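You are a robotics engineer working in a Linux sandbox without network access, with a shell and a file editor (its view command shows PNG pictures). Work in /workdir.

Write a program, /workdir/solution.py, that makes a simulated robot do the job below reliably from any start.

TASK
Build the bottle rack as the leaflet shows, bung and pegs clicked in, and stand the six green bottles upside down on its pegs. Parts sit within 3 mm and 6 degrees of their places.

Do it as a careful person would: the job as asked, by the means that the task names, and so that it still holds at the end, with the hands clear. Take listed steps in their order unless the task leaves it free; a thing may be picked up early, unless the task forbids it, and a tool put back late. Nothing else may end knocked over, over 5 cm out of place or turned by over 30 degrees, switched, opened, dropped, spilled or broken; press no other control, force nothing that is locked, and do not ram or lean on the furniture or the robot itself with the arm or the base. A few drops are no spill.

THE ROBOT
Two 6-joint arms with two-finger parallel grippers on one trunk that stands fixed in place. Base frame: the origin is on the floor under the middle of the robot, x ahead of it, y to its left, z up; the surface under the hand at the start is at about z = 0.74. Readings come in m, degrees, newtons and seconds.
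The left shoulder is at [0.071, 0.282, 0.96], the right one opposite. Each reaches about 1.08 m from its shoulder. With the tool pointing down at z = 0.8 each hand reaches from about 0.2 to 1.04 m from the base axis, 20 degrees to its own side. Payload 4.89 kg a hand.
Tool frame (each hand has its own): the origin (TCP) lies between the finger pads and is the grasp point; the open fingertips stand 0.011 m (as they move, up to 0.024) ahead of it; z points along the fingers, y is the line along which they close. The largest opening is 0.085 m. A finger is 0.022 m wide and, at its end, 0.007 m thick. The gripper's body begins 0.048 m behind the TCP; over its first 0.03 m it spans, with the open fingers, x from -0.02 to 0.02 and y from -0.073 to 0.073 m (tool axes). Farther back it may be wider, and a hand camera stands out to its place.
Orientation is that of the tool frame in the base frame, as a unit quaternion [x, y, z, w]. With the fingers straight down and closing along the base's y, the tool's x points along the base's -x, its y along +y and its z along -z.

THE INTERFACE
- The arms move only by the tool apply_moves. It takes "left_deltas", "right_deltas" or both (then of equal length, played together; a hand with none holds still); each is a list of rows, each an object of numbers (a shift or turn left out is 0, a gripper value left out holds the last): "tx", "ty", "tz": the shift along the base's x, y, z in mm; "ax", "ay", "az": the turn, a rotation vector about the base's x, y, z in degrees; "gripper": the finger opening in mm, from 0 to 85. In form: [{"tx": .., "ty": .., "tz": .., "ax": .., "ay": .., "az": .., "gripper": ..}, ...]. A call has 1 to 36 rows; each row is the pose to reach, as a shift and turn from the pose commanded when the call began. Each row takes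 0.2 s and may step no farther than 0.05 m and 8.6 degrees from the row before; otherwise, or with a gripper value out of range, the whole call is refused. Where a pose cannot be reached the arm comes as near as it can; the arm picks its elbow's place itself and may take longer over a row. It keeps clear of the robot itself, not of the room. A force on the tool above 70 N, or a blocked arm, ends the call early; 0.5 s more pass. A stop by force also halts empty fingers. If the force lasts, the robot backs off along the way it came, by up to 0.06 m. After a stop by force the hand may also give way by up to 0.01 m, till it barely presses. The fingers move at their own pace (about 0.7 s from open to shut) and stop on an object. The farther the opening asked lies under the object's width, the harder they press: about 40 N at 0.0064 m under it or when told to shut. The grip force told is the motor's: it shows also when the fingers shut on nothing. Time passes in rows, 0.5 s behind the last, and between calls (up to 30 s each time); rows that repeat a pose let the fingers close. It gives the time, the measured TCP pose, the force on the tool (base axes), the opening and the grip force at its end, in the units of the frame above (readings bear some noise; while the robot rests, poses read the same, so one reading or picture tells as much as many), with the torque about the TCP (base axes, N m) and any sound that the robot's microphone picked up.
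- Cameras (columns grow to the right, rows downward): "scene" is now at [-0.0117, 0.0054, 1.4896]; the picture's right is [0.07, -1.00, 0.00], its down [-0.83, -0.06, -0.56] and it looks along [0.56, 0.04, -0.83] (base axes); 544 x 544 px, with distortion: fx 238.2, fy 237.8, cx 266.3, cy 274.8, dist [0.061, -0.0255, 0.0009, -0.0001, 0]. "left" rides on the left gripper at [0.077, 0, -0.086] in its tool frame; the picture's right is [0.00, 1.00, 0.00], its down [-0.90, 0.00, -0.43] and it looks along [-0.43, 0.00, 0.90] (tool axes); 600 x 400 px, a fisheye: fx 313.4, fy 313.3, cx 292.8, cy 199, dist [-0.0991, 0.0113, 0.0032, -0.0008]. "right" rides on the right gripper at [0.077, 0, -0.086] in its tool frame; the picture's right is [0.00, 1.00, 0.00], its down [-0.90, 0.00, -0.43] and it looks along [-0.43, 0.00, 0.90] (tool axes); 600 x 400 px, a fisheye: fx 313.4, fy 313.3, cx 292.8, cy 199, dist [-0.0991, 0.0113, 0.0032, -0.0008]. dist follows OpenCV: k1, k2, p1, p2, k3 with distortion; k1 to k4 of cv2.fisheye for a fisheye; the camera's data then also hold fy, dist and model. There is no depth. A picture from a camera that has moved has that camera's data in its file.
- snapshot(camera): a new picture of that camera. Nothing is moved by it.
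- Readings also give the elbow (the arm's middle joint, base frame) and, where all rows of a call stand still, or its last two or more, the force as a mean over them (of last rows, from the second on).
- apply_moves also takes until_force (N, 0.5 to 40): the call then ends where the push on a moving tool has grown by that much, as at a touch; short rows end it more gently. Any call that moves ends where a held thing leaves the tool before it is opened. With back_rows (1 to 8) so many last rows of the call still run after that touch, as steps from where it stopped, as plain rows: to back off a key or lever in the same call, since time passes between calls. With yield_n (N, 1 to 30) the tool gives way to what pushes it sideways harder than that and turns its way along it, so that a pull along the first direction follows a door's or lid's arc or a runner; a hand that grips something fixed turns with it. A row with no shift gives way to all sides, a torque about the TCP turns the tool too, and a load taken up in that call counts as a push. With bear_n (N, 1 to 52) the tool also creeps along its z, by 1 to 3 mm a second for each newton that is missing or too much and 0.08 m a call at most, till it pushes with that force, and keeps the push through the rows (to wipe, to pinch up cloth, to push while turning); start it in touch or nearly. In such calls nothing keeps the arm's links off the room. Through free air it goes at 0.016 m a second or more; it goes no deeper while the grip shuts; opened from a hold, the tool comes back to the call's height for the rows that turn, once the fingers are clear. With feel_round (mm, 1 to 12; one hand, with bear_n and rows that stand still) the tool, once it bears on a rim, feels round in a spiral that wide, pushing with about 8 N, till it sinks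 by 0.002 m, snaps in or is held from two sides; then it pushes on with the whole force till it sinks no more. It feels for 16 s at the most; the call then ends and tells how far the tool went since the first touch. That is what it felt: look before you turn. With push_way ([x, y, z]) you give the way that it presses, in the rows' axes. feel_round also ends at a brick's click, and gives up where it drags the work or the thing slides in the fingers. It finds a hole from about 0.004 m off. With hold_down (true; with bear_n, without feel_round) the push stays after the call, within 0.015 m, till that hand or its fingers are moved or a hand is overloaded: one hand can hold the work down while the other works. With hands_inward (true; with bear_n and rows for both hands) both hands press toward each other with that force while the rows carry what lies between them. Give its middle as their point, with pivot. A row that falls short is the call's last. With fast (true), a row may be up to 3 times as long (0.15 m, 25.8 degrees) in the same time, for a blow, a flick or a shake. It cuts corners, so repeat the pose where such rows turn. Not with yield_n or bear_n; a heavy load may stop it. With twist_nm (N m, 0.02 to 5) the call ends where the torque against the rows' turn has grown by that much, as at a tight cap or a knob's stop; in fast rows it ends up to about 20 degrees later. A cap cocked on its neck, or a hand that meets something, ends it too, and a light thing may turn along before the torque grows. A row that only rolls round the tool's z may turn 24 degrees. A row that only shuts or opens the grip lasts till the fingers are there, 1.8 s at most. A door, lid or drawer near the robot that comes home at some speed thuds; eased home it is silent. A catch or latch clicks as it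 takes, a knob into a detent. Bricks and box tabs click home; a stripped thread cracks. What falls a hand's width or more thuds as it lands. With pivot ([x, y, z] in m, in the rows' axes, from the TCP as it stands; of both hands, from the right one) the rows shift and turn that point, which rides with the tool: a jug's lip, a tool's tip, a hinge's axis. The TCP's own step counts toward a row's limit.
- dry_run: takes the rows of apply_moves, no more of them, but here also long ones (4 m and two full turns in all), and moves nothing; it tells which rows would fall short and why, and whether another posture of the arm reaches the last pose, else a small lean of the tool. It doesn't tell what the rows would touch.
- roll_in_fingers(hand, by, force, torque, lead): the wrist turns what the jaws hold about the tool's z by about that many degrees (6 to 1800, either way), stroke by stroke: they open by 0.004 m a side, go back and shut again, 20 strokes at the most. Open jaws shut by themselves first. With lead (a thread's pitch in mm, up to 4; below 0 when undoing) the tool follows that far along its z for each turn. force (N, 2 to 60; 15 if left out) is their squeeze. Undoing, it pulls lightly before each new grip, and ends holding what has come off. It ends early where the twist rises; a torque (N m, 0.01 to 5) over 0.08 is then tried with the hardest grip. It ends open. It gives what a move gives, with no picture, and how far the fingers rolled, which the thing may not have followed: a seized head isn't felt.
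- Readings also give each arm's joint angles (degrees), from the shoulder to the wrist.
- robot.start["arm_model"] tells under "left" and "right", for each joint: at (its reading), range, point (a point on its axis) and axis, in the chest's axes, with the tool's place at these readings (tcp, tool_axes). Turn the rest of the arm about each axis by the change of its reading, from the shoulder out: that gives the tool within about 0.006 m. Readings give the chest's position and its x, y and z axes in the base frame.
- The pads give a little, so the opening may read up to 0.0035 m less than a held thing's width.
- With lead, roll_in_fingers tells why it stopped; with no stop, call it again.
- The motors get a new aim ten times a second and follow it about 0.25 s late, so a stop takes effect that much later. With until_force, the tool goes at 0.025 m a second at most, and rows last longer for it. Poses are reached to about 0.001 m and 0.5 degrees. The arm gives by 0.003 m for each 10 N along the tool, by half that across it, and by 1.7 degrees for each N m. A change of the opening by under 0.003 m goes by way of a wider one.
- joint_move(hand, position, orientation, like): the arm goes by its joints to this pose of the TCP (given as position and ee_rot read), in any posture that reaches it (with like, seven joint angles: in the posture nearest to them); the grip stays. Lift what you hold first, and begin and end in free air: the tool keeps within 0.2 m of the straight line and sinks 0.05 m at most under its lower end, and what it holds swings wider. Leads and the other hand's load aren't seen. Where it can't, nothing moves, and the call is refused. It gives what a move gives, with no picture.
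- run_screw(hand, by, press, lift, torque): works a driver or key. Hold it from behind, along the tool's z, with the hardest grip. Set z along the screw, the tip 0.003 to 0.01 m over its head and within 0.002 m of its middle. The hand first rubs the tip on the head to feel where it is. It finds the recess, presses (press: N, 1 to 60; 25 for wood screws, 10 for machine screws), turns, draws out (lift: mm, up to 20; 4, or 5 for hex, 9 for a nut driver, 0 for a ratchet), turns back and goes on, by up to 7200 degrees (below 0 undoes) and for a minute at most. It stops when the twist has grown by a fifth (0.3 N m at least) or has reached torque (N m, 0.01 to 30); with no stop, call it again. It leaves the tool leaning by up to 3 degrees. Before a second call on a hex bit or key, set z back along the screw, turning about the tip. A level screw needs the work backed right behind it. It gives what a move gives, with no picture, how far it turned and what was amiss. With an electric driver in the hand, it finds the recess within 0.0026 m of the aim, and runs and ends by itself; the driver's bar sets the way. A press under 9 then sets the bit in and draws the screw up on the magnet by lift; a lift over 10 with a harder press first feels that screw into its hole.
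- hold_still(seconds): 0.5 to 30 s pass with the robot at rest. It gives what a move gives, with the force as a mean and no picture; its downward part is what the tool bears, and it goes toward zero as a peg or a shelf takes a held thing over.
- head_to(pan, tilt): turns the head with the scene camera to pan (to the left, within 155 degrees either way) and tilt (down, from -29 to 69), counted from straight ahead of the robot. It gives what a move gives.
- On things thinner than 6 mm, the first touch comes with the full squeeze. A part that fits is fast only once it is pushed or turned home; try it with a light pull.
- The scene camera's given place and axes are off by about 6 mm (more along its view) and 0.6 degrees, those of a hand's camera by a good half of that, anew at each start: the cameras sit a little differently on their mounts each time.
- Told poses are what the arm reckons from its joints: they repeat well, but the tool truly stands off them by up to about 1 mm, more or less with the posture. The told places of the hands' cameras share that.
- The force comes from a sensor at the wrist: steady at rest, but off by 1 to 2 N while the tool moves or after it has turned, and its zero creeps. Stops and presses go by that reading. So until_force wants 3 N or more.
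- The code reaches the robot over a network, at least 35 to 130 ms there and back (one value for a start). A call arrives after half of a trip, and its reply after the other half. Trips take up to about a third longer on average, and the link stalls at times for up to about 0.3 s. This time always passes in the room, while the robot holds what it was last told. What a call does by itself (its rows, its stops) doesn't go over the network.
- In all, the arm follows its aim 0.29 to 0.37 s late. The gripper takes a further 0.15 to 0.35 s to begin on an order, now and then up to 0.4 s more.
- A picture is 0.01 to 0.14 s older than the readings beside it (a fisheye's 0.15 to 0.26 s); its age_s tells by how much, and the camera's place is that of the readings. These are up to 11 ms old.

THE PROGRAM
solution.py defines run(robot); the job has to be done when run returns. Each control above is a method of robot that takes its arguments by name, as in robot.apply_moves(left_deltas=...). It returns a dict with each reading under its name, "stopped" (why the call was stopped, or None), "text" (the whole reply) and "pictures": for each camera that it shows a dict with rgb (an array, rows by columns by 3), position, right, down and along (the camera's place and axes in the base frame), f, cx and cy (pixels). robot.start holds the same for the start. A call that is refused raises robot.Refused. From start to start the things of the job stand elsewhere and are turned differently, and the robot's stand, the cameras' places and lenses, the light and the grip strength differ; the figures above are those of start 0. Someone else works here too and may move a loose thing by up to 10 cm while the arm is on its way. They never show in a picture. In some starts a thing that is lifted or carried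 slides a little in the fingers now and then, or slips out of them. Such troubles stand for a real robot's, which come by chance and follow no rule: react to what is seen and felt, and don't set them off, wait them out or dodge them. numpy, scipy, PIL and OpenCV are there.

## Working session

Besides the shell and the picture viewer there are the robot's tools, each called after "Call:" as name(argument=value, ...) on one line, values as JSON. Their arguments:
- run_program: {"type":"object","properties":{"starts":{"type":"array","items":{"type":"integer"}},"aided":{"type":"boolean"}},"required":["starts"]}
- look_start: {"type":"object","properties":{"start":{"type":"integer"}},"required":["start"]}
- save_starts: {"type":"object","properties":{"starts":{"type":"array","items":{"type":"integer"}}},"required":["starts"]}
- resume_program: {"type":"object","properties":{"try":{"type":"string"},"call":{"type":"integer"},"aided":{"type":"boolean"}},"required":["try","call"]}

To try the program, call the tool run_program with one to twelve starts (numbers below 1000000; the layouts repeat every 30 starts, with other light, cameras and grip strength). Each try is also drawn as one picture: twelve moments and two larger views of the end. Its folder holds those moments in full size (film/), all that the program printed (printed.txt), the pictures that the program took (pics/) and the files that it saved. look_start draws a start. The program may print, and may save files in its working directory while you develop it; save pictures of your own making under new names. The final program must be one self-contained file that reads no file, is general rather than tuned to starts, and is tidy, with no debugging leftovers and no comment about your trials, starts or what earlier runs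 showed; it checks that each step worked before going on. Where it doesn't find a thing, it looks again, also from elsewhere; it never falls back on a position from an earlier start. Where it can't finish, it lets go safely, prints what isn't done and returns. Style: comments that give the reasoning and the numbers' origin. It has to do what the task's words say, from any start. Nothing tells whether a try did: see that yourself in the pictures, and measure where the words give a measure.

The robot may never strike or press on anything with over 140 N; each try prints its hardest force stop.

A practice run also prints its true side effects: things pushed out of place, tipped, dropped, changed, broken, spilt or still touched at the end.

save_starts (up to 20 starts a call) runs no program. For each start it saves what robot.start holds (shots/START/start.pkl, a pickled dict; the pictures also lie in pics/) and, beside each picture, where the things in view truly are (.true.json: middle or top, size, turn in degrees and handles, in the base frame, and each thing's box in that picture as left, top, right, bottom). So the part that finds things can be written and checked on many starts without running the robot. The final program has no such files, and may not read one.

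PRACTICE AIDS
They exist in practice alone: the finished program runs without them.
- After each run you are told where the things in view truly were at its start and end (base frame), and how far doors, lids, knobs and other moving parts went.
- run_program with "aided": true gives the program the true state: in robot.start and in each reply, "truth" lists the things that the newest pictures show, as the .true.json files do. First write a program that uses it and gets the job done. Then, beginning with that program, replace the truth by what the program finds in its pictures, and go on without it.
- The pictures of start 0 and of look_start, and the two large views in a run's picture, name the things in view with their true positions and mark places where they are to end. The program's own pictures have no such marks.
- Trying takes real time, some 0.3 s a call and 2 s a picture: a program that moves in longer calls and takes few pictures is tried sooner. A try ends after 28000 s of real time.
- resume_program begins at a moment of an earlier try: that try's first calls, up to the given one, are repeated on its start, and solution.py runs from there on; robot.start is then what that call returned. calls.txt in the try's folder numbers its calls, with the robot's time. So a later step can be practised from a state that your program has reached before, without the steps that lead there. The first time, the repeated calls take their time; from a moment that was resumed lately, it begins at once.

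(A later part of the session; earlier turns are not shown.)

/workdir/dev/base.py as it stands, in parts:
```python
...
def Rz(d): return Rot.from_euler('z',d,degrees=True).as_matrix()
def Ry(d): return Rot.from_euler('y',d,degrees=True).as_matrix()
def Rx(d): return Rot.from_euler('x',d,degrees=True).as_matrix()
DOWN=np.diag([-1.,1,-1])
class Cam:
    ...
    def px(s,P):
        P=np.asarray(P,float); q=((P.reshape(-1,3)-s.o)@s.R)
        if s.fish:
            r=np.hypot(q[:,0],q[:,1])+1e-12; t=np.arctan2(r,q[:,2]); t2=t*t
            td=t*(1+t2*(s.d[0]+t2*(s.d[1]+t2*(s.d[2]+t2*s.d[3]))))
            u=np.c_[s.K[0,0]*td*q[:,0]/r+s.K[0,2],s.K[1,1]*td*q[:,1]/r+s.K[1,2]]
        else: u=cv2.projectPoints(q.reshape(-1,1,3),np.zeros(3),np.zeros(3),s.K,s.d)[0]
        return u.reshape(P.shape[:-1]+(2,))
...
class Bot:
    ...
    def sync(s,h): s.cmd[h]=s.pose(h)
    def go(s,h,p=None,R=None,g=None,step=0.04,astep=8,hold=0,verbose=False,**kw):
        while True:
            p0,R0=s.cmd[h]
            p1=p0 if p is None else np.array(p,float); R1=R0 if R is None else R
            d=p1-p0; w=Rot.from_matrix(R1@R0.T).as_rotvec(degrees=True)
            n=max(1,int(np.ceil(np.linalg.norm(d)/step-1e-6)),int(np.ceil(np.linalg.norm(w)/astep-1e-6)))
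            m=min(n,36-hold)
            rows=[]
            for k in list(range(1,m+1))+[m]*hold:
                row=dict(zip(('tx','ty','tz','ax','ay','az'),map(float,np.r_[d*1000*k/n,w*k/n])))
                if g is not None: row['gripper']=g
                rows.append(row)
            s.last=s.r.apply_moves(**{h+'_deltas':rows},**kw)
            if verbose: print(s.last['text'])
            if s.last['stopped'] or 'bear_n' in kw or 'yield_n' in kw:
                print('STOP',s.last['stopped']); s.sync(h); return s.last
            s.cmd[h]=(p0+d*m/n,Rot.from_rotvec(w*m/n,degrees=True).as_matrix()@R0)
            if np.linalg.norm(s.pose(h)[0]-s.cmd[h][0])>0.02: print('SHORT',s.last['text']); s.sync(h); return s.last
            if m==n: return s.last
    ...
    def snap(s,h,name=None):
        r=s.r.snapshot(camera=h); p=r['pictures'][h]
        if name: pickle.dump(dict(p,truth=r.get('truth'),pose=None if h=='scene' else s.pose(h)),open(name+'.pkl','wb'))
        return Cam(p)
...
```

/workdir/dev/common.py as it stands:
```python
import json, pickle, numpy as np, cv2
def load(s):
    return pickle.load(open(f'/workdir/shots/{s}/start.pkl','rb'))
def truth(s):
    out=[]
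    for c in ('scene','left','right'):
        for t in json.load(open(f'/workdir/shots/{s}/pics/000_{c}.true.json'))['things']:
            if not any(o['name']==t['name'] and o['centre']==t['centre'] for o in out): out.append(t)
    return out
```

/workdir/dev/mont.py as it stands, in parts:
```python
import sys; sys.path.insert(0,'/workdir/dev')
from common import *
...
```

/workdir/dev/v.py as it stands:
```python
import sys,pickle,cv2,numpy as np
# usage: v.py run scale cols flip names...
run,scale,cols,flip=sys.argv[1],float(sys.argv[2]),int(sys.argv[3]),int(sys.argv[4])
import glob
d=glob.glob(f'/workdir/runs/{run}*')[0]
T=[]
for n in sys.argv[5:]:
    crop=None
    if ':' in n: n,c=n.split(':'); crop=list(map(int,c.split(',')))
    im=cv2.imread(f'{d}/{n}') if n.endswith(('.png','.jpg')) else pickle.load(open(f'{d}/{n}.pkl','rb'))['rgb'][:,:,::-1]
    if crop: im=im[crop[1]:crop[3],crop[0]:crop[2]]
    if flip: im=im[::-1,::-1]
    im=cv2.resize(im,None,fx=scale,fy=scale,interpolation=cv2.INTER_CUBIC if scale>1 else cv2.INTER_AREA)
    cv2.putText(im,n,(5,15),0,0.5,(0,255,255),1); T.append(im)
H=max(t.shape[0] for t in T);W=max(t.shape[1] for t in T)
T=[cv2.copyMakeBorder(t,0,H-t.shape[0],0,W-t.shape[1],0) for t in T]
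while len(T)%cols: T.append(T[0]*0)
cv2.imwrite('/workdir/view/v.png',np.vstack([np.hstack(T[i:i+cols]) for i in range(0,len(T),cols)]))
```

View /workdir/view/v.png

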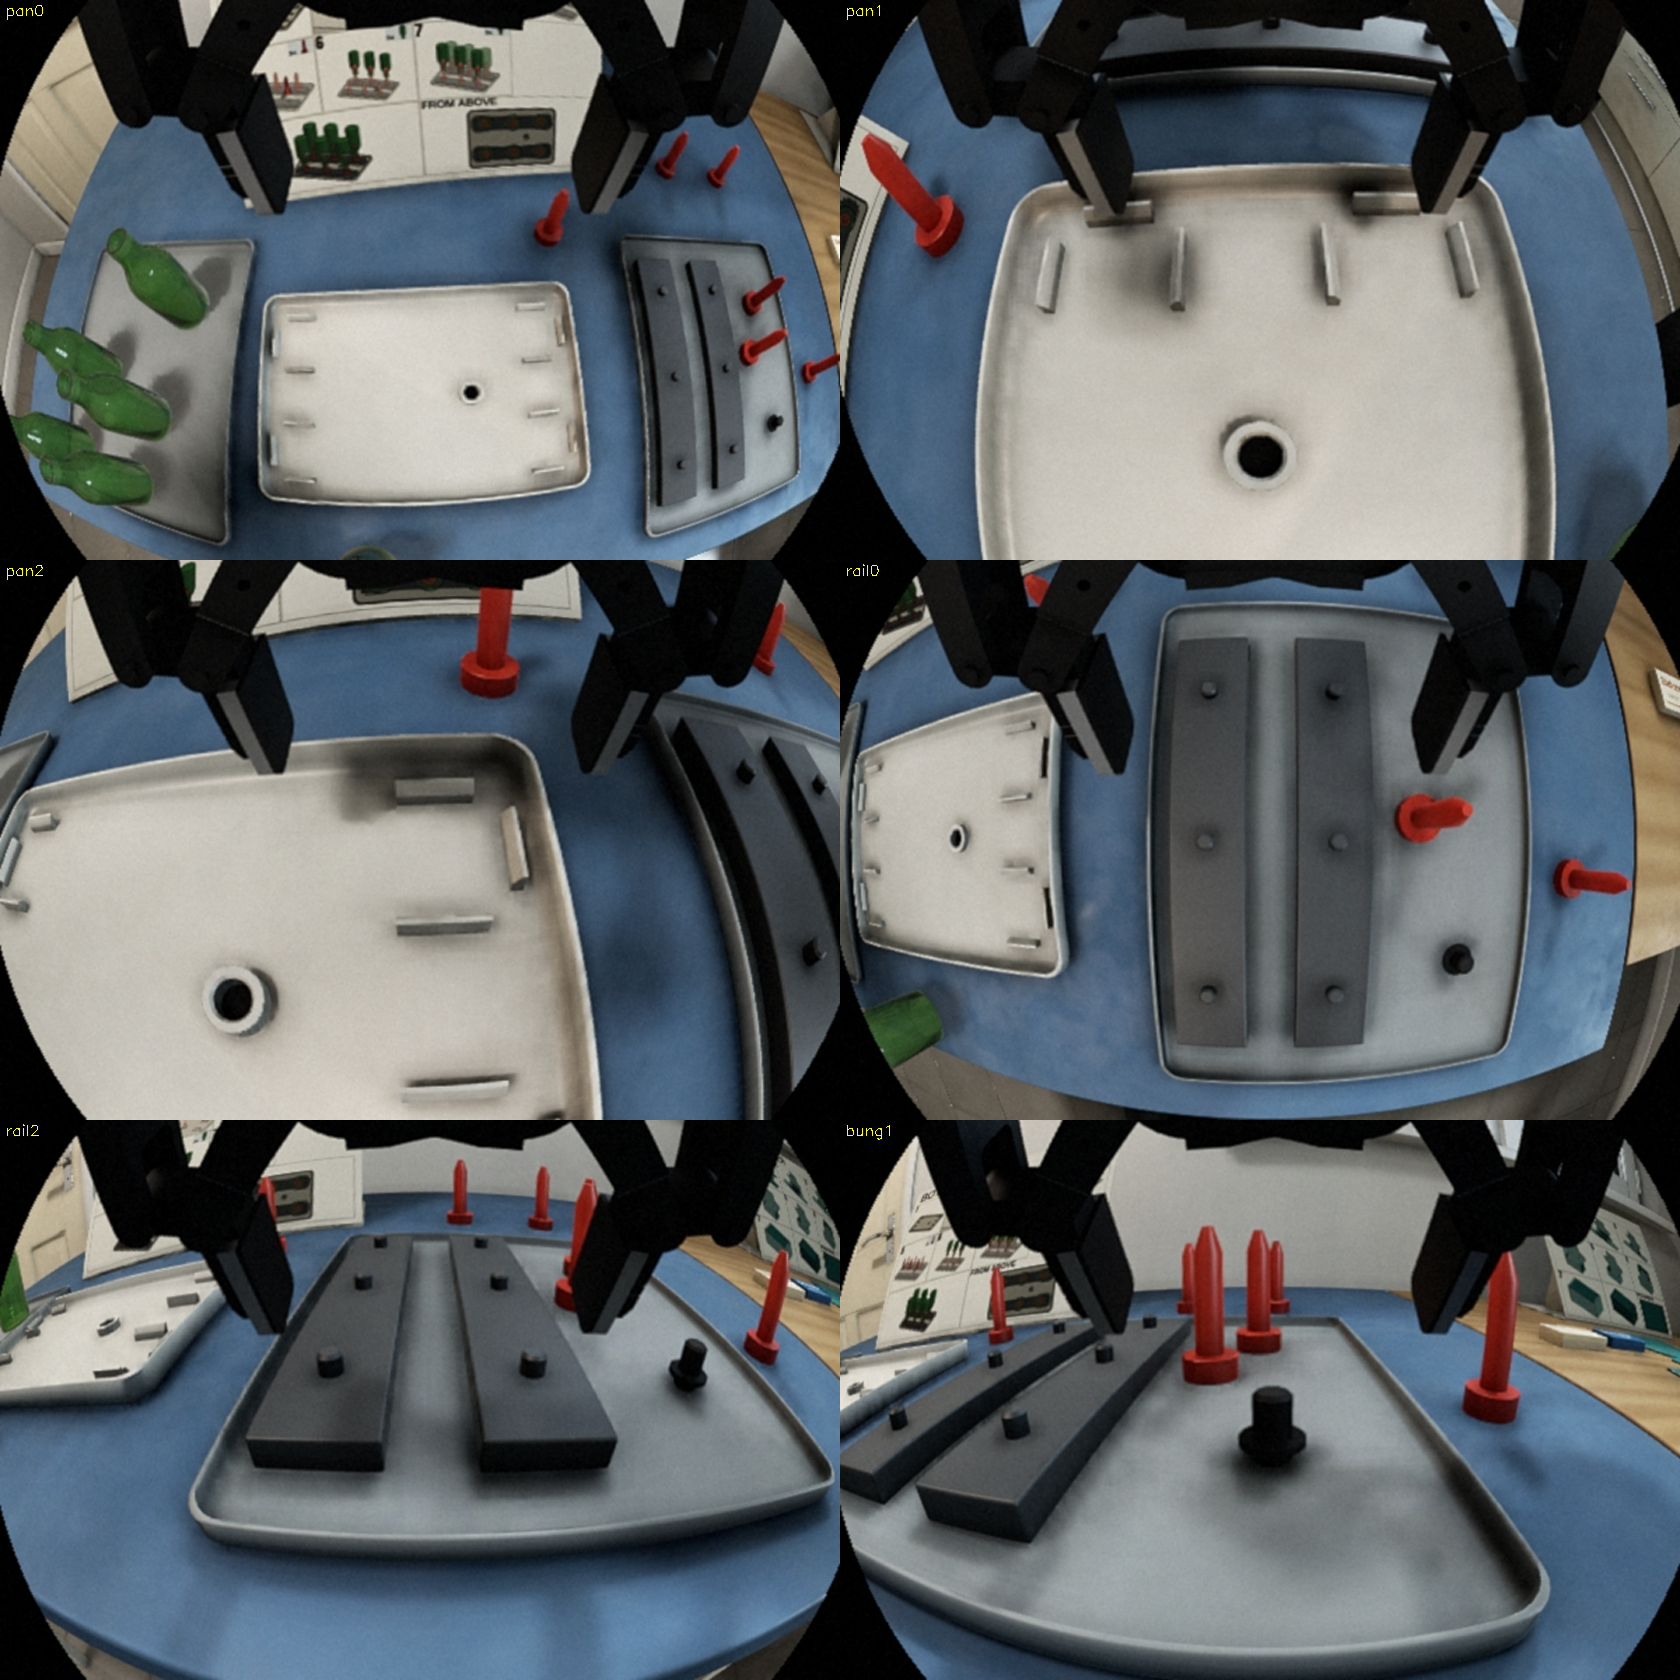

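```bash
cd /workdir && cat > dev/rect.py <<'EOF'
import sys; sys.path.insert(0,'/workdir/dev')
from common import *; from base import *
import glob
def L(run,n): return Cam(pickle.load(open(glob.glob(f'/workdir/runs/{run}*')[0]+f'/{n}.pkl','rb')))
def rect(c,o,ex,ey,xr,yr,res,grid=10,gam=0.7):
    xs=np.arange(xr[0],xr[1],res);ys=np.arange(yr[1],yr[0],-res)
    X,Y=np.meshgrid(xs,ys)
    P=np.array(o)+X[...,None]*np.array(ex)/1000+Y[...,None]*np.array(ey)/1000
    u=c.px(P).astype(np.float32)
    im=cv2.remap(np.ascontiguousarray(c.rgb[:,:,::-1]),u[...,0],u[...,1],cv2.INTER_CUBIC)
    im=(255*(im/255.)**gam).astype(np.uint8)
    ov=im.copy()
    for x in range(int(np.ceil(xr[0]/grid))*grid,int(xr[1]),grid):
        i=int(round((x-xr[0])/res)); cv2.line(ov,(i,0),(i,len(ys)),(0,255,255)); cv2.putText(im,str(x),(i-8,12),0,0.35,(255,0,255));cv2.putText(ov,str(x),(i-8,12),0,0.35,(255,0,255))
    for y in range(int(np.ceil(yr[0]/grid))*grid,int(yr[1]),grid):
        j=int(round((yr[1]-y)/res)); cv2.line(ov,(0,j),(len(xs),j),(0,255,255)); cv2.putText(im,str(y),(0,j-2),0,0.35,(255,0,255));cv2.putText(ov,str(y),(0,j-2),0,0.35,(255,0,255))
    return cv2.addWeighted(im,0.75,ov,0.25,0)
def row(T):
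    H=max(t.shape[0] for t in T); return np.hstack([cv2.copyMakeBorder(t,0,H-t.shape[0],0,4,0) for t in T])
def col(T):
    W=max(t.shape[1] for t in T); return np.vstack([cv2.copyMakeBorder(t,0,4,0,W-t.shape[1],0) for t in T])
if __name__=='__main__':
    R=Rz(-87)
    a=rect(L('005','pan1'),[0.735,0.105,0.743],R[:,0],R[:,1],(40,155),(-105,105),0.25)
    b=rect(L('005','rail0'),[0.735,-0.148,0.767],[0,-1,0],[1,0,0],(-35,110),(-140,140),1/3.)
    c=rect(L('005','peg0'),[0.707,-0.418,0.74],[0,-1,0],[0,0,1],(-25,25),(-10,90),0.2)
    d=rect(L('005','bung1'),[0.657,-0.31,0.744],[0,-1,0],[0,0,1],(-20,20),(-10,35),0.15,5,0.5)
    e=rect(L('004','bottle0'),[0.564,0.149,0.74],Rz(-20)@[0,-1,0],[0,0,1],(-40,40),(-30,170),0.25)
    cv2.imwrite('view/v.png',row([a,b,col([c,d]),e]))
EOF
python3 dev/rect.py
```

```text
(no output)
```

View /workdir/view/v.png

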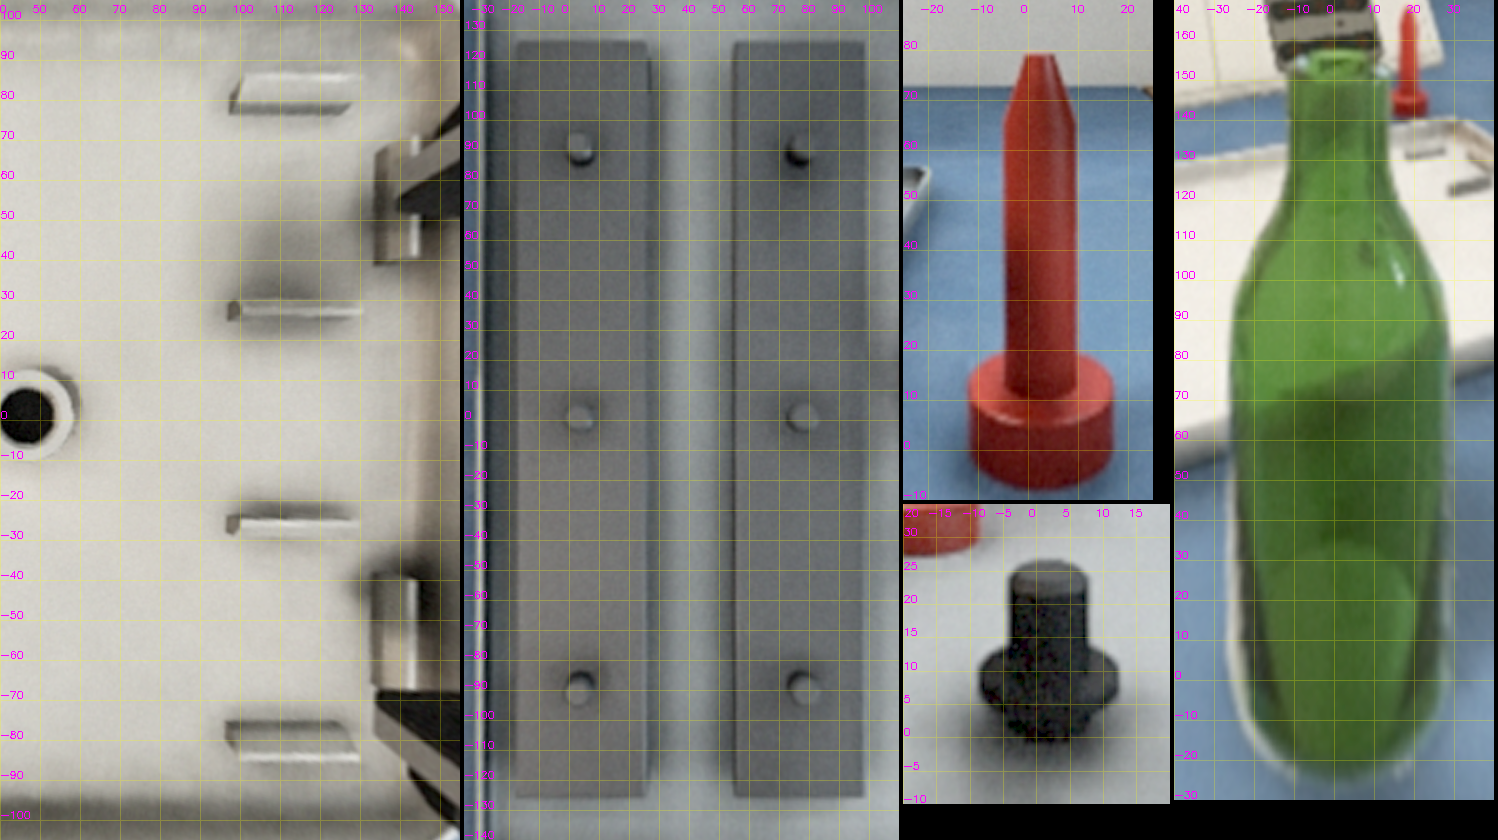

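```bash
cd /workdir
cat >> dev/base.py <<'EOF'

SIDE={'left':1,'right':-1}
def ik(h,p,R):
    s=SIDE[h]; z=R[:,2]; w=np.array(p)-0.242*z-[0.06,s*0.42,0.96]
    rho=np.hypot(w[0],w[1])
    hd=np.arctan2(w[1],w[0])+s*np.arcsin(min(1,0.134/rho))
    f=np.array([np.cos(hd),np.sin(hd),0]); n=-s*np.array([-f[1],f[0],0])
    pitch=np.arctan2(-z@f,-z[2]); q6=np.arccos(np.clip(z@n,-1,1))
    a=np.cos(pitch)*f-[0,0,np.sin(pitch)]
    q7=-s*np.arctan2(np.cross(-a,R[:,0])@z,-a@R[:,0])
    r=w@f-0.1*np.cos(pitch); zz=w[2]+0.1*np.sin(pitch)
    return np.degrees([hd,pitch,q6,q7]),np.hypot(r,zz)
def wristR(h,q):
    s=SIDE[h]
    return Rz(q[0])@Ry(q[1])@Rx(s*(q[2]-90))@DOWN@Rz(-s*q[3])
def travel(b,h,p,R,g=None):
    p0,R0=b.cmd[h]; p=np.array(p,float)
    q0,_=ik(h,p0,R0); q1,L=ik(h,p,R)
    n=int(max(1,np.ceil(np.linalg.norm(p-p0)/0.04),np.ceil(np.abs(q1-q0).sum()/8)))
    P=[(p0+(p-p0)*k/n,wristR(h,q0+(q1-q0)*k/n)) for k in range(1,n+1)]
    for i in range(0,n,36):
        p0,R0=b.cmd[h]
        rows=[dict(zip(('tx','ty','tz','ax','ay','az'),map(float,np.r_[(a-p0)*1000,Rot.from_matrix(B@R0.T).as_rotvec(degrees=True)]))) for a,B in P[i:i+36]]
        if g is not None: rows[0]['gripper']=g
        b.last=b.r.apply_moves(**{h+'_deltas':rows}); b.cmd[h]=P[i:i+36][-1]
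        if b.last['stopped'] or any('reach' in k for k in b.last): print('TRAVEL',extra(b.last)); b.sync(h); return
def extra(r):
    return [l for l in r['text'].split('\n') if not l.startswith(('left_','right_','chest','head','time_s')) and 'joints allow' not in l]
def T(yaw,tilt=0): return Rz(yaw)@Ry(-tilt)@DOWN
EOF
cat > /tmp/a.py <<'EOF'
import sys; sys.path.insert(0,'/workdir/dev')
from common import *; from base import *
for s in (0,1,5):
  st=load(s)
  for h in SIDE:
    R=Rot.from_quat(st[h+'_ee_rot']).as_matrix()
    q,L=ik(h,st[h+'_position'],R); print(q.round(1),L, st[h+'_joint angles'], np.abs(wristR(h,q)-R).max(), np.degrees(np.arccos((L*L-.425**2-.392**2)/2/.425/.392)))
    R=Rot.random().as_matrix();q,L=ik(h,st[h+'_position'],R); print(np.abs(wristR(h,q)-R).max())
EOF
python3 /tmp/a.py
cat dev/base.py > solution.py && cat >> solution.py <<'EOF'

def run(robot):
    b=Bot(robot)
    def sh(h,t):
        l=b.last; print(t,l['time_s'],l[h+'_position'],'F',l[h+'_wrist_force'],l[h+'_ft_torque'],'g',l[h+'_finger_gap'],l[h+'_grip_force'],extra(l))
    def tr(name,near):
        t=min((t for t in b.last['truth'] if name in t['name']),key=lambda t:np.linalg.norm(np.array(t['centre'])[:2]-near[:2])); print('   truth',name,t['centre'],t['yaw'],t['tilt'],t['foot_top_z'])
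    travel(b,'left',[0.5,0.45,1.1],DOWN)
    h='right'
    PR=Rz(-87); PC=np.array([0.735,0.105,0])
    pan=lambda x,y,z: PC+PR@[x,y,z]
    travel(b,h,[0.657,-0.31,0.83],T(0),40)
    b.go(h,[0.657,-0.31,0.7805],step=0.02); sh(h,'down')
    b.go(h,g=0); sh(h,'grip')
    b.go(h,[0.657,-0.31,0.87]); sh(h,'lift'); tr('bung',b.cmd[h][0])
    travel(b,h,pan(0.045,0,0.87),T(0)); b.go(h,pan(0.045,0,0.80)); b.snap(h,'bung_held'); tr('bung',b.cmd[h][0])
    b.go(h,pan(0.045,0,0.77),step=0.002,until_force=4); sh(h,'touch'); tr('bung',b.cmd[h][0])
    for i in range(10):
        b.go(h,b.cmd[h][0]-[0,0,0.0015]); sh(h,'push'); tr('bung',b.cmd[h][0])
        if b.last[h+'_wrist_force'][2]>30: break
    b.go(h,b.cmd[h][0]+[0,0,0.006]);sh(h,'back')
    b.go(h,g=40); b.go(h,pan(0.045,0,0.85)); tr('bung',b.cmd[h][0]); b.snap(h,'bung_in')
    for y0,y1 in((-0.148,0.0525),(-0.224,-0.0525)):
        travel(b,h,[0.735,y0,0.87],T(0),56)
        b.go(h,[0.735,y0,0.79]); b.go(h,[0.735,y0,0.769],step=0.004,until_force=5); sh(h,'down')
        b.go(h,g=0); sh(h,'grip')
        b.go(h,[0.735,y0,0.87],hold=2); sh(h,'lift'); tr('rail',b.cmd[h][0])
        travel(b,h,pan(0,y1,0.85),T(93)); b.go(h,pan(0,y1,0.79)); b.snap(h,'rail_held'); tr('rail',b.cmd[h][0])
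        b.go(h,pan(0,y1,0.76),step=0.003,until_force=6); sh(h,'touch'); tr('rail',b.cmd[h][0])
        b.go(h,g=56); b.go(h,pan(0,y1,0.85)); tr('rail',b.cmd[h][0]); tr('pan',PC)
    b.snap(h,'rail_in')
    for k,(src,dst,tilt,off) in enumerate((((0.75,-0.278,0.744),(0.09,0.0525),0,0),((1.011,-0.22,0.74),(-0.09,0.0525),25,0),((0.812,-0.302,0.744),(0.09,-0.0525),0,0.002))):
        src=np.array(src)
        b.go(h,np.r_[b.cmd[h][0][:2]-[0.02,0.02],0.9])
        travel(b,h,src+[0,0,0.16],T(0,tilt),45)
        b.go(h,src+[0,0,0.058],step=0.025); b.go(h,g=0); sh(h,'grip')
        b.go(h,src+[0,0,0.16]); tr('e peg',b.cmd[h][0])
        travel(b,h,pan(dst[0]+off,dst[1],0.9),T(30,tilt)); b.go(h,pan(dst[0]+off,dst[1],0.835)); b.snap(h,'peg_held%d'%k); tr('e peg',b.cmd[h][0])
        b.go(h,pan(dst[0]+off,dst[1],0.80),step=0.002,until_force=4); sh(h,'touch'); tr('e peg',b.cmd[h][0])
        for i in range(10):
            b.go(h,b.cmd[h][0]-[0,0,0.0015]); sh(h,'push')
            if b.last[h+'_wrist_force'][2]>30: break
        tr('e peg',b.cmd[h][0])
        b.go(h,b.cmd[h][0]+[0,0,0.006]);sh(h,'back')
        b.go(h,g=40); b.go(h,b.cmd[h][0]+[0,0,0.08]); tr('e peg',b.cmd[h][0])
EOF
```

```text
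[ 4.7  0.  90.  -4.7] 0.5916373760593355 [-4.7, 21.4, 0.0, 87.3, 108.7, 90.0, -4.7] 1.1102230246251565e-16 87.29140717642899
5.551115123125783e-16
[-2.7 -0.2 89.9 -2.6] 0.5232386770176586 [-2.7, 1.7, 0.0, 100.5, 102.4, 89.9, -2.6] 4.440892098500626e-16 100.46317320872335
3.3306690738754696e-16
[-20.7   0.1  90.   20.6] 0.5895086498870417 [20.7, 12.5, 0.0, 87.7, 100.2, 90.0, 20.6] 1.6093625997831706e-16 87.72417308315686
6.661338147750939e-16
[-7.7 -0.1 90.2 -7.8] 0.550678988706147 [-7.8, 10.8, 0.0, 95.3, 106.2, 90.1, -7.8] 5.551115123125783e-16 95.34555358437751
1.5543122344752192e-15
[-4.2  0.  90.   4.2] 0.5869840832282085 [4.2, 17.5, 0.0, 88.2, 105.7, 90.0, 4.2] 2.220446049250313e-16 88.23522522473945
4.440892098500626e-16
[ 6.6  0.1 90.   6.6] 0.525295274700481 [6.6, 13.2, 0.0, 100.1, 113.3, 90.0, 6.6] 9.628884393497789e-17 100.08632091433196
4.440892098500626e-16
```

Call:
run_program(starts=[0], aided=true)

```text
start 0: the program ran to its end; ended at 153 s after 112 calls; force stops 0; side effects: none; picture: runs/006_start0/film.png
truly, at the start (base frame, m): drip pan middle [0.735, 0.105, 0.749], turned -87.0 degrees; peg rail middle [0.735, -0.148, 0.755], turned 0.0 degrees; peg rail middle [0.735, -0.224, 0.755], turned 0.0 degrees; stubby beer bottle middle [0.627, 0.515, 0.819], turned -136.0 degrees; stubby beer bottle middle [0.69, 0.388, 0.819], turned 70.0 degrees; stubby beer bottle middle [0.729, 0.473, 0.819], turned 88.0 degrees; stubby beer bottle middle [0.564, 0.149, 0.815], turned 95.0 degrees; stubby beer bottle middle [0.609, 0.412, 0.819], turned -87.0 degrees; stubby beer bottle middle [0.818, 0.357, 0.819], turned 39.0 degrees; drain bung middle [0.657, -0.31, 0.756], turned 167.0 degrees; bottle peg middle [1.011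, -0.22, 0.78], turned 38.0 degrees; bottle peg middle [0.707, -0.418, 0.78], turned 144.0 degrees; bottle peg middle [0.75, -0.278, 0.784], turned -164.0 degrees; bottle peg middle [0.812, -0.302, 0.784], turned 178.0 degrees; bottle peg middle [0.903, -0.03, 0.78], turned 91.0 degrees; bottle peg middle [1.007, -0.316, 0.78], turned -93.0 degrees
truly, at the end (base frame, m): drip pan middle [0.735, 0.105, 0.749], turned -87.0 degrees; peg rail middle [0.787, 0.107, 0.755], turned 93.0 degrees; peg rail middle [0.684, 0.103, 0.755], turned 93.0 degrees; stubby beer bottle middle [0.627, 0.515, 0.819], turned -136.0 degrees; stubby beer bottle middle [0.69, 0.388, 0.819], turned 70.0 degrees; stubby beer bottle middle [0.729, 0.473, 0.819], turned 88.0 degrees; stubby beer bottle middle [0.564, 0.149, 0.815], turned 95.0 degrees; stubby beer bottle middle [0.609, 0.412, 0.819], turned -87.0 degrees; stubby beer bottle middle [0.818, 0.357, 0.819], turned 39.0 degrees; drain bung middle [0.737, 0.059, 0.757], turned 167.0 degrees; bottle peg middle [0.783, 0.199, 0.798], turned 68.0 degrees; bottle peg middle [0.792, 0.016, 0.798], turned -136.0 degrees; bottle peg middle [0.688, 0.011, 0.798], turned -152.0 degrees; bottle peg middle [0.903, -0.03, 0.78], turned 91.0 degrees; bottle peg middle [1.007, -0.316, 0.78], turned -93.0 degrees; parts tray middle [0.735, -0.24, 0.746], turned -90.0 degrees
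7829, 0.1984, 0.8162] F [-0.2, 3.9, 0.7] [0.17, -0.1, -0.05] g 0.0148 40.1 []
push 116.7 [0.7828, 0.1981, 0.8158] F [-0.5, 4.0, 4.3] [0.06, -0.05, -0.05] g 0.0148 39.8 []
push 117.6 [0.7828, 0.1981, 0.8158] F [-0.7, 3.5, 7.4] [0.04, 0.01, -0.03] g 0.0148 39.5 []
push 118.7 [0.7828, 0.198, 0.8158] F [-1.1, 3.4, 8.7] [0.03, 0.0, -0.05] g 0.0148 39.8 []
push 119.7 [0.7829, 0.198, 0.8157] F [-1.2, 3.2, 11.8] [-0.02, 0.06, -0.05] g 0.0148 39.7 []
   truth e peg [0.782, 0.198, 0.798] 67.0 0 [0.758, 0.838]
back 120.6 [0.783, 0.1979, 0.8159] F [0.1, 4.1, 2.5] [0.11, -0.06, -0.04] g 0.0148 39.5 []
   truth e peg [0.782, 0.198, 0.798] 68.0 0 [0.758, 0.838]
grip 131.5 [0.8115, -0.3027, 0.8026] F [-0.2, 1.1, 1.0] [-0.22, -0.03, 0.03] g 0.0151 39.6 []
   truth e peg [0.813, -0.302, 0.886] 178.0 0 [0.846, 0.926]
   truth e peg [0.688, 0.011, 0.817] -152.0 0 [0.777, 0.857]
STOP stopped in row 9 (right hand): the force on the tool changed by as much as was asked; the commanded pose now lies on the row's line, as far along as the tool got
touch 139.1 [0.6871, 0.0097, 0.8221] F [0.1, -0.2, -0.6] [0.07, 0.0, 0.01] g 0.0151 40.2 ["stopped in row 9 (right hand): the force on the tool changed by as much as was asked; the commanded pose now lies on the row's line, as far along as the tool got"]
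   truth e peg [0.688, 0.01, 0.804] -152.0 0 [0.764, 0.844]
push 140.0 [0.6871, 0.0097, 0.8221] F [0.0, -0.3, 2.2] [0.01, 0.04, 0.01] g 0.0151 40.2 []
push 141.0 [0.6871, 0.0098, 0.8221] F [-0.5, -0.5, 4.6] [0.0, 0.03, -0.01] g 0.0151 39.4 []
push 141.9 [0.6874, 0.0098, 0.8212] F [-1.1, -0.7, 6.6] [-0.02, 0.06, 0.02] g 0.0151 39.5 []
push 142.9 [0.6874, 0.0098, 0.8207] F [-1.4, -0.5, 8.1] [-0.08, 0.08, 0.02] g 0.0151 39.6 []
push 143.9 [0.687, 0.01, 0.8201] F [-2.0, -0.9, 10.1] [-0.07, 0.09, 0.0] g 0.0151 40.3 []
push 144.8 [0.6874, 0.01, 0.8173] F [-1.5, -0.9, 7.7] [-0.06, 0.09, 0.02] g 0.0151 39.9 ['heard: snap']
push 145.8 [0.6873, 0.01, 0.8163] F [-1.7, -0.9, 9.1] [-0.07, 0.11, 0.01] g 0.0151 40.2 []
push 146.7 [0.6874, 0.01, 0.8162] F [-2.4, -1.0, 11.2] [-0.11, 0.1, 0.01] g 0.0151 40.4 []
push 147.7 [0.6874, 0.0101, 0.8162] F [-3.6, -1.6, 15.3] [-0.11, 0.11, 0.01] g 0.0151 39.7 []
push 148.6 [0.6875, 0.0102, 0.8162] F [-3.8, -2.0, 17.5] [-0.1, 0.16, 0.01] g 0.0151 39.2 []
   truth e peg [0.688, 0.011, 0.798] -152.0 0 [0.758, 0.838]
back 149.6 [0.6875, 0.0102, 0.8162] F [-1.7, -0.6, 7.4] [-0.06, 0.03, 0.01] g 0.0151 40.5 []
   truth e peg [0.688, 0.011, 0.798] -152.0 0 [0.758, 0.838]
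```

```bash
cd /workdir && cat runs/006*/printed.txt | cut -c1-330 | head -90
```

```text
down 5.6 [0.6571, -0.3102, 0.7804] F [-0.2, -0.5, 0.3] [0.06, -0.02, -0.01] g 0.0407 0.0 []
grip 7.2 [0.657, -0.3102, 0.7802] F [-0.2, -0.4, 0.3] [0.05, -0.02, 0.0] g 0.013 39.7 []
lift 8.6 [0.6565, -0.3104, 0.8691] F [-0.1, -0.6, -0.1] [0.08, -0.02, 0.0] g 0.013 39.5 []
   truth bung [0.657, -0.31, 0.845] 167.0 0 [0.833, 0.857]
   truth bung [0.738, 0.06, 0.776] 167.0 0 [0.764, 0.788]
STOP stopped in row 10 (right hand): the force on the tool changed by as much as was asked; the commanded pose now lies on the row's line, as far along as the tool got
touch 15.1 [0.7372, 0.0597, 0.7857] F [-0.1, 0.1, 0.3] [-0.03, 0.0, 0.0] g 0.013 39.7 ["stopped in row 10 (right hand): the force on the tool changed by as much as was asked; the commanded pose now lies on the row's line, as far along as the tool got"]
   truth bung [0.737, 0.059, 0.762] 167.0 0 [0.749, 0.774]
push 16.0 [0.7372, 0.0597, 0.7857] F [-0.3, -0.1, 2.6] [-0.03, 0.02, 0.0] g 0.013 39.8 []
   truth bung [0.737, 0.059, 0.762] 167.0 0 [0.749, 0.774]
push 17.0 [0.7371, 0.0597, 0.7857] F [-0.7, -0.4, 4.6] [-0.03, 0.03, 0.01] g 0.013 39.7 []
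   truth bung [0.737, 0.059, 0.762] 167.0 0 [0.749, 0.774]
push 17.9 [0.7369, 0.0595, 0.7846] F [-1.6, -0.8, 6.5] [-0.03, 0.02, 0.01] g 0.013 39.5 []
   truth bung [0.737, 0.059, 0.76] 167.0 0 [0.748, 0.773]
push 18.9 [0.7372, 0.0596, 0.784] F [-1.9, -0.8, 7.9] [-0.08, 0.05, 0.0] g 0.013 39.7 []
   truth bung [0.737, 0.059, 0.76] 167.0 0 [0.748, 0.772]
push 19.8 [0.737, 0.0595, 0.782] F [-1.7, -0.6, 6.6] [-0.09, 0.05, 0.0] g 0.013 40.2 ['heard: snap']
   truth bung [0.737, 0.059, 0.758] 167.0 0 [0.746, 0.77]
push 20.8 [0.7372, 0.0596, 0.7811] F [-2.3, -1.2, 8.3] [-0.07, 0.07, -0.01] g 0.013 40.1 []
   truth bung [0.737, 0.059, 0.757] 167.0 0 [0.745, 0.769]
push 21.7 [0.7373, 0.0596, 0.7811] F [-2.5, -1.4, 9.6] [-0.08, 0.13, 0.01] g 0.013 40.4 []
   truth bung [0.737, 0.059, 0.757] 167.0 0 [0.745, 0.769]
push 22.6 [0.7373, 0.0596, 0.781] F [-3.5, -2.0, 13.6] [-0.1, 0.15, 0.0] g 0.013 40.1 []
   truth bung [0.738, 0.059, 0.757] 167.0 0 [0.745, 0.769]
push 23.6 [0.7374, 0.0596, 0.781] F [-4.1, -2.2, 15.8] [-0.13, 0.16, 0.0] g 0.013 40.0 []
   truth bung [0.738, 0.059, 0.757] 167.0 0 [0.745, 0.769]
push 24.6 [0.7374, 0.0596, 0.781] F [-5.3, -3.0, 19.4] [-0.14, 0.15, -0.01] g 0.013 39.6 []
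   truth bung [0.738, 0.06, 0.757] 167.0 0 [0.745, 0.769]
back 25.5 [0.7375, 0.0596, 0.781] F [-2.2, -1.2, 8.1] [-0.06, 0.05, 0.0] g 0.013 39.5 []
   truth bung [0.738, 0.06, 0.757] 167.0 0 [0.745, 0.769]
down 33.6 [0.7349, -0.1477, 0.7689] F [-0.2, -0.8, -0.4] [0.02, 0.0, -0.01] g 0.0565 0.0 []
grip 35.8 [0.735, -0.1475, 0.7694] F [0.6, -0.3, -0.3] [0.07, -0.09, 0.0] g 0.0461 39.3 []
lift 37.6 [0.7351, -0.1476, 0.8707] F [-0.1, 0.0, -1.5] [0.01, -0.01, -0.02] g 0.0461 39.1 []
   truth rail [0.735, -0.148, 0.857] 0.0 0 [0.845, 0.868]
   truth rail [0.786, 0.109, 0.776] 93.0 0 [0.764, 0.789]
STOP stopped in row 9 (right hand): the force on the tool changed by as much as was asked; the commanded pose now lies on the row's line, as far along as the tool got
touch 44.5 [0.7885, 0.1071, 0.7727] F [-0.6, -1.3, 0.6] [0.16, -0.02, 0.0] g 0.0461 39.0 ["stopped in row 9 (right hand): the force on the tool changed by as much as was asked; the commanded pose now lies on the row's line, as far along as the tool got"]
   truth rail [0.787, 0.108, 0.758] 93.0 1 [0.744, 0.772]
   truth rail [0.787, 0.108, 0.755] 93.0 0 [0.744, 0.767]
   truth pan [0.735, 0.105, 0.749] -87.0 0 [0.74, 0.758]
down 53.3 [0.734, -0.2228, 0.7685] F [-0.2, -0.7, 0.1] [0.08, -0.02, 0.01] g 0.0562 0.0 []
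grip 55.3 [0.734, -0.2228, 0.7685] F [0.1, -0.4, -0.3] [0.05, -0.11, 0.01] g 0.0461 40.0 []
lift 57.0 [0.7341, -0.2229, 0.8693] F [0.0, 0.0, -1.6] [0.0, 0.01, 0.0] g 0.0461 39.3 []
   truth rail [0.735, -0.223, 0.856] 0.0 0 [0.845, 0.868]
   truth rail [0.68, 0.105, 0.777] 93.0 0 [0.765, 0.789]
STOP stopped in row 8 (right hand): the force on the tool changed by as much as was asked; the commanded pose now lies on the row's line, as far along as the tool got
touch 63.7 [0.6823, 0.1031, 0.7742] F [1.5, 0.2, -1.4] [0.06, -0.04, 0.1] g 0.0461 39.2 ["stopped in row 8 (right hand): the force on the tool changed by as much as was asked; the commanded pose now lies on the row's line, as far along as the tool got"]
   truth rail [0.681, 0.105, 0.761] 93.0 1 [0.748, 0.775]
   truth rail [0.683, 0.103, 0.755] 93.0 0 [0.744, 0.767]
   truth pan [0.735, 0.106, 0.749] -87.0 0 [0.74, 0.758]
grip 74.1 [0.7488, -0.2782, 0.8029] F [0.1, 1.9, 0.7] [-0.2, -0.05, -0.01] g 0.0148 40.3 []
   truth e peg [0.751, -0.278, 0.886] -166.0 0 [0.846, 0.926]
   truth e peg [0.792, 0.019, 0.816] -136.0 0 [0.776, 0.856]
STOP stopped in row 8 (right hand): the force on the tool changed by as much as was asked; the commanded pose now lies on the row's line, as far along as the tool got
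touch 81.3 [0.7913, 0.0181, 0.8253] F [-0.4, -0.6, 0.4] [0.01, -0.06, 0.0] g 0.0148 39.7 ["stopped in row 8 (right hand): the force on the tool changed by as much as was asked; the commanded pose now lies on the row's line, as far along as the tool got"]
   truth e peg [0.792, 0.019, 0.807] -136.0 0 [0.766, 0.847]
push 82.2 [0.7912, 0.0181, 0.8251] F [-0.3, -0.8, 2.0] [0.02, -0.03, 0.0] g 0.0148 39.2 []
push 83.2 [0.7912, 0.0176, 0.8245] F [-1.1, -1.0, 5.1] [-0.08, 0.02, -0.01] g 0.0148 39.7 []
push 84.2 [0.7911, 0.0172, 0.8241] F [-1.2, -1.3, 5.7] [-0.08, 0.03, 0.0] g 0.0148 40.4 []
push 85.1 [0.7909, 0.0172, 0.8236] F [-1.8, -3.4, 9.0] [-0.19, 0.11, 0.0] g 0.0148 39.7 []
push 86.1 [0.7909, 0.017, 0.8231] F [-3.4, -4.0, 9.5] [-0.2, 0.14, 0.0] g 0.0148 39.7 []
push 87.0 [0.7909, 0.0168, 0.8168] F [-0.7, -3.0, 2.4] [-0.1, -0.02, -0.01] g 0.0148 39.8 []
push 88.0 [0.7909, 0.0168, 0.8168] F [-1.0, -3.1, 4.4] [-0.08, 0.01, -0.01] g 0.0148 39.5 []
push 88.9 [0.7909, 0.0168, 0.8167] F [-1.6, -3.4, 6.1] [-0.07, -0.01, -0.01] g 0.0148 39.2 []
push 89.9 [0.791, 0.0168, 0.8166] F [-2.6, -3.7, 9.6] [-0.12, 0.0, -0.01] g 0.0148 39.9 []
push 90.8 [0.7911, 0.0168, 0.8166] F [-3.0, -3.9, 11.4] [-0.12, 0.01, 0.0] g 0.0148 39.7 []
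   truth e peg [0.792, 0.018, 0.798] -136.0 1 [0.758, 0.838]
back 91.8 [0.7911, 0.0169, 0.8168] F [-0.8, -2.9, 2.8] [-0.05, -0.06, -0.01] g 0.0148 40.3 []
   truth e peg [0.792, 0.017, 0.798] -136.0 0 [0.758, 0.838]
grip 102.0 [1.0113, -0.2206, 0.7981] F [0.5, -0.2, 0.0] [0.13, -0.03, -0.03] g 0.0148 39.6 []
   truth e peg [1.01, -0.22, 0.881] 38.0 0 [0.841, 0.921]
   truth e peg [0.782, 0.198, 0.818] 68.0 0 [0.777, 0.858]
STOP stopped in row 9 (right hand): the force on the tool changed by as much as was asked; the commanded pose now lies on the row's line, as far along as the tool got
touch 110.0 [0.7828, 0.1981, 0.8239] F [-0.2, 1.1, 1.2] [0.05, -0.04, -0.02] g 0.0148 39.9 ["stopped in row 9 (right hand): the force on the tool changed by as much as was asked; the commanded pose now lies on the row's line, as far along as the tool got"]
   truth e peg [0.782, 0.198, 0.806] 68.0 0 [0.766, 0.846]
push 111.0 [0.7827, 0.1977, 0.8239] F [-0.2, 2.9, 2.6] [0.07, 0.0, -0.04] g 0.0148 40.2 []
push 111.9 [0.7828, 0.1979, 0.8236] F [-0.3, 2.1, 4.9] [0.03, 0.02, -0.04] g 0.0148 40.4 []
push 112.9 [0.7829, 0.1978, 0.8234] F [-0.6, 3.3, 6.2] [0.17, -0.02, -0.04] g 0.0148 40.0 []
push 113.8 [0.783, 0.1982, 0.8229] F [-0.4, 1.7, 7.8] [0.17, 0.01, 0.01] g 0.0148 40.2 []
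push 114.8 [0.783, 0.1983, 0.8224] F [-0.9, 3.2, 9.3] [0.19, 0.0, -0.03] g 0.0148 39.8 []
push 115.7 [0.7829, 0.1984, 0.8162] F [-0.2, 3.9, 0.7] [0.17, -0.1, -0.05] g 0.0148 40.1 []
push 116.7 [0.7828, 0.1981, 0.8158] F [-0.5, 4.0, 4.3] [0.06, -0.05, -0.05] g 0.0148 39.8 []
push 117.6 [0.7828, 0.1981, 0.8158] F [-0.7, 3.5, 7.4] [0.04, 0.01, -0.03] g 0.0148 39.5 []
push 118.7 [0.7828, 0.198, 0.8158] F [-1.1, 3.4, 8.7] [0.03, 0.0, -0.05] g 0.0148 39.8 []
push 119.7 [0.7829, 0.198, 0.8157] F [-1.2, 3.2, 11.8] [-0.02, 0.06, -0.05] g 0.0148 39.7 []
   truth e peg [0.782, 0.198, 0.798] 67.0 0 [0.758, 0.838]
back 120.6 [0.783, 0.1979, 0.8159] F [0.1, 4.1, 2.5] [0.11, -0.06, -0.04] g 0.0148 39.5 []
   truth e peg [0.782, 0.198, 0.798] 68.0 0 [0.758, 0.838]
grip 131.5 [0.8115, -0.3027, 0.8026] F [-0.2, 1.1, 1.0] [-0.22, -0.03, 0.03] g 0.0151 39.6 []
   truth e peg [0.813, -0.302, 0.886] 178.0 0 [0.846, 0.926]
```

```bash
cd /workdir && cat >> dev/base.py <<'EOF'
def helpers(b):
    def sh(h,t):
        l=b.last; print(t,l['time_s'],l[h+'_position'],'F',l[h+'_wrist_force'],l[h+'_ft_torque'],'g',l[h+'_finger_gap'],l[h+'_grip_force'],[e[:260] for e in extra(l) if 'as was asked' not in e])
    def tr(name,near):
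        t=min((t for t in b.last['truth'] if name in t['name']),key=lambda t:np.linalg.norm(np.array(t['centre'])[:2]-near[:2])); print('   truth',name,t['centre'],t['yaw'],t['tilt'],t['foot_top_z']); return t
    return sh,tr
EOF
sed -i "s/print('STOP',s.last\['stopped'\]); //" dev/base.py
cat dev/base.py > solution.py && cat >> solution.py <<'EOF'

def run(robot):
    b=Bot(robot); sh,tr=helpers(b)
    h='right'
    PR=Rz(-87); PC=np.array([0.735,0.105,0])
    pan=lambda x,y,z: PC+PR@[x,y,z]
    for xy,tilt in(((0.688,0.011),0),((0.792,0.016),0),((0.783,0.199),25)):
        travel(b,h,[*xy,0.9],T(30,tilt),40)
        b.go(h,[*xy,0.816],step=0.02,hold=2); b.go(h,g=0,hold=3); sh(h,'grip')
        b.go(h,[*xy,0.826],step=0.002,hold=3); sh(h,'pull'); tr('e peg',xy); tr('rail',xy)
        b.go(h,[*xy,0.816],step=0.002,hold=1); sh(h,'back'); tr('e peg',xy); tr('rail',xy)
        b.go(h,g=40); b.go(h,[*xy,0.9])
    for k,(src,dst,tilt,off) in enumerate((((0.903,-0.03,0.74),(0.787,0.107),25,0),((1.007,-0.316,0.74),(0.6793,0.193),25,0.003),((0.707,-0.418,0.74),(0.684,0.103),0,0.0))):
        src=np.array(src)
        b.go(h,np.r_[b.cmd[h][0][:2]-[0.02,0.02],0.92],hold=2); b.sync(h)
        travel(b,h,src+[0,0,0.18],T(0,tilt),45)
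        b.go(h,src+[0,0,0.058],step=0.025); b.go(h,g=0); sh(h,'grip')
        b.go(h,src+[0,0,0.18])
        travel(b,h,[dst[0]+off,dst[1],0.92],T(30,tilt)); b.go(h,[dst[0]+off,dst[1],0.828],hold=2); sh(h,'over'); tr('e peg',b.cmd[h][0])
        if k==0: b.go(h,bear_n=20,push_way=[0,0,-1],hold=15)
        if k==1: b.go(h,bear_n=20,push_way=[0,0,-1],feel_round=4,hold=2)
        if k==2: b.go(h,b.cmd[h][0]-[0,0,0.028],step=0.002,until_force=20)
        sh(h,'pushed'); tr('e peg',b.cmd[h][0]); print([k for k in b.last if not k.startswith(('left','right_'))])
        b.go(h,hold=3);sh(h,'rest')
        b.go(h,g=40); sh(h,'open'); b.go(h,b.cmd[h][0]+[0,0,0.08]); tr('e peg',b.cmd[h][0]); tr('pan',PC)
    travel(b,h,[0.5,-0.2,1.05],DOWN)
    b.snap('scene','sc')
EOF
```

```text
(no output)
```

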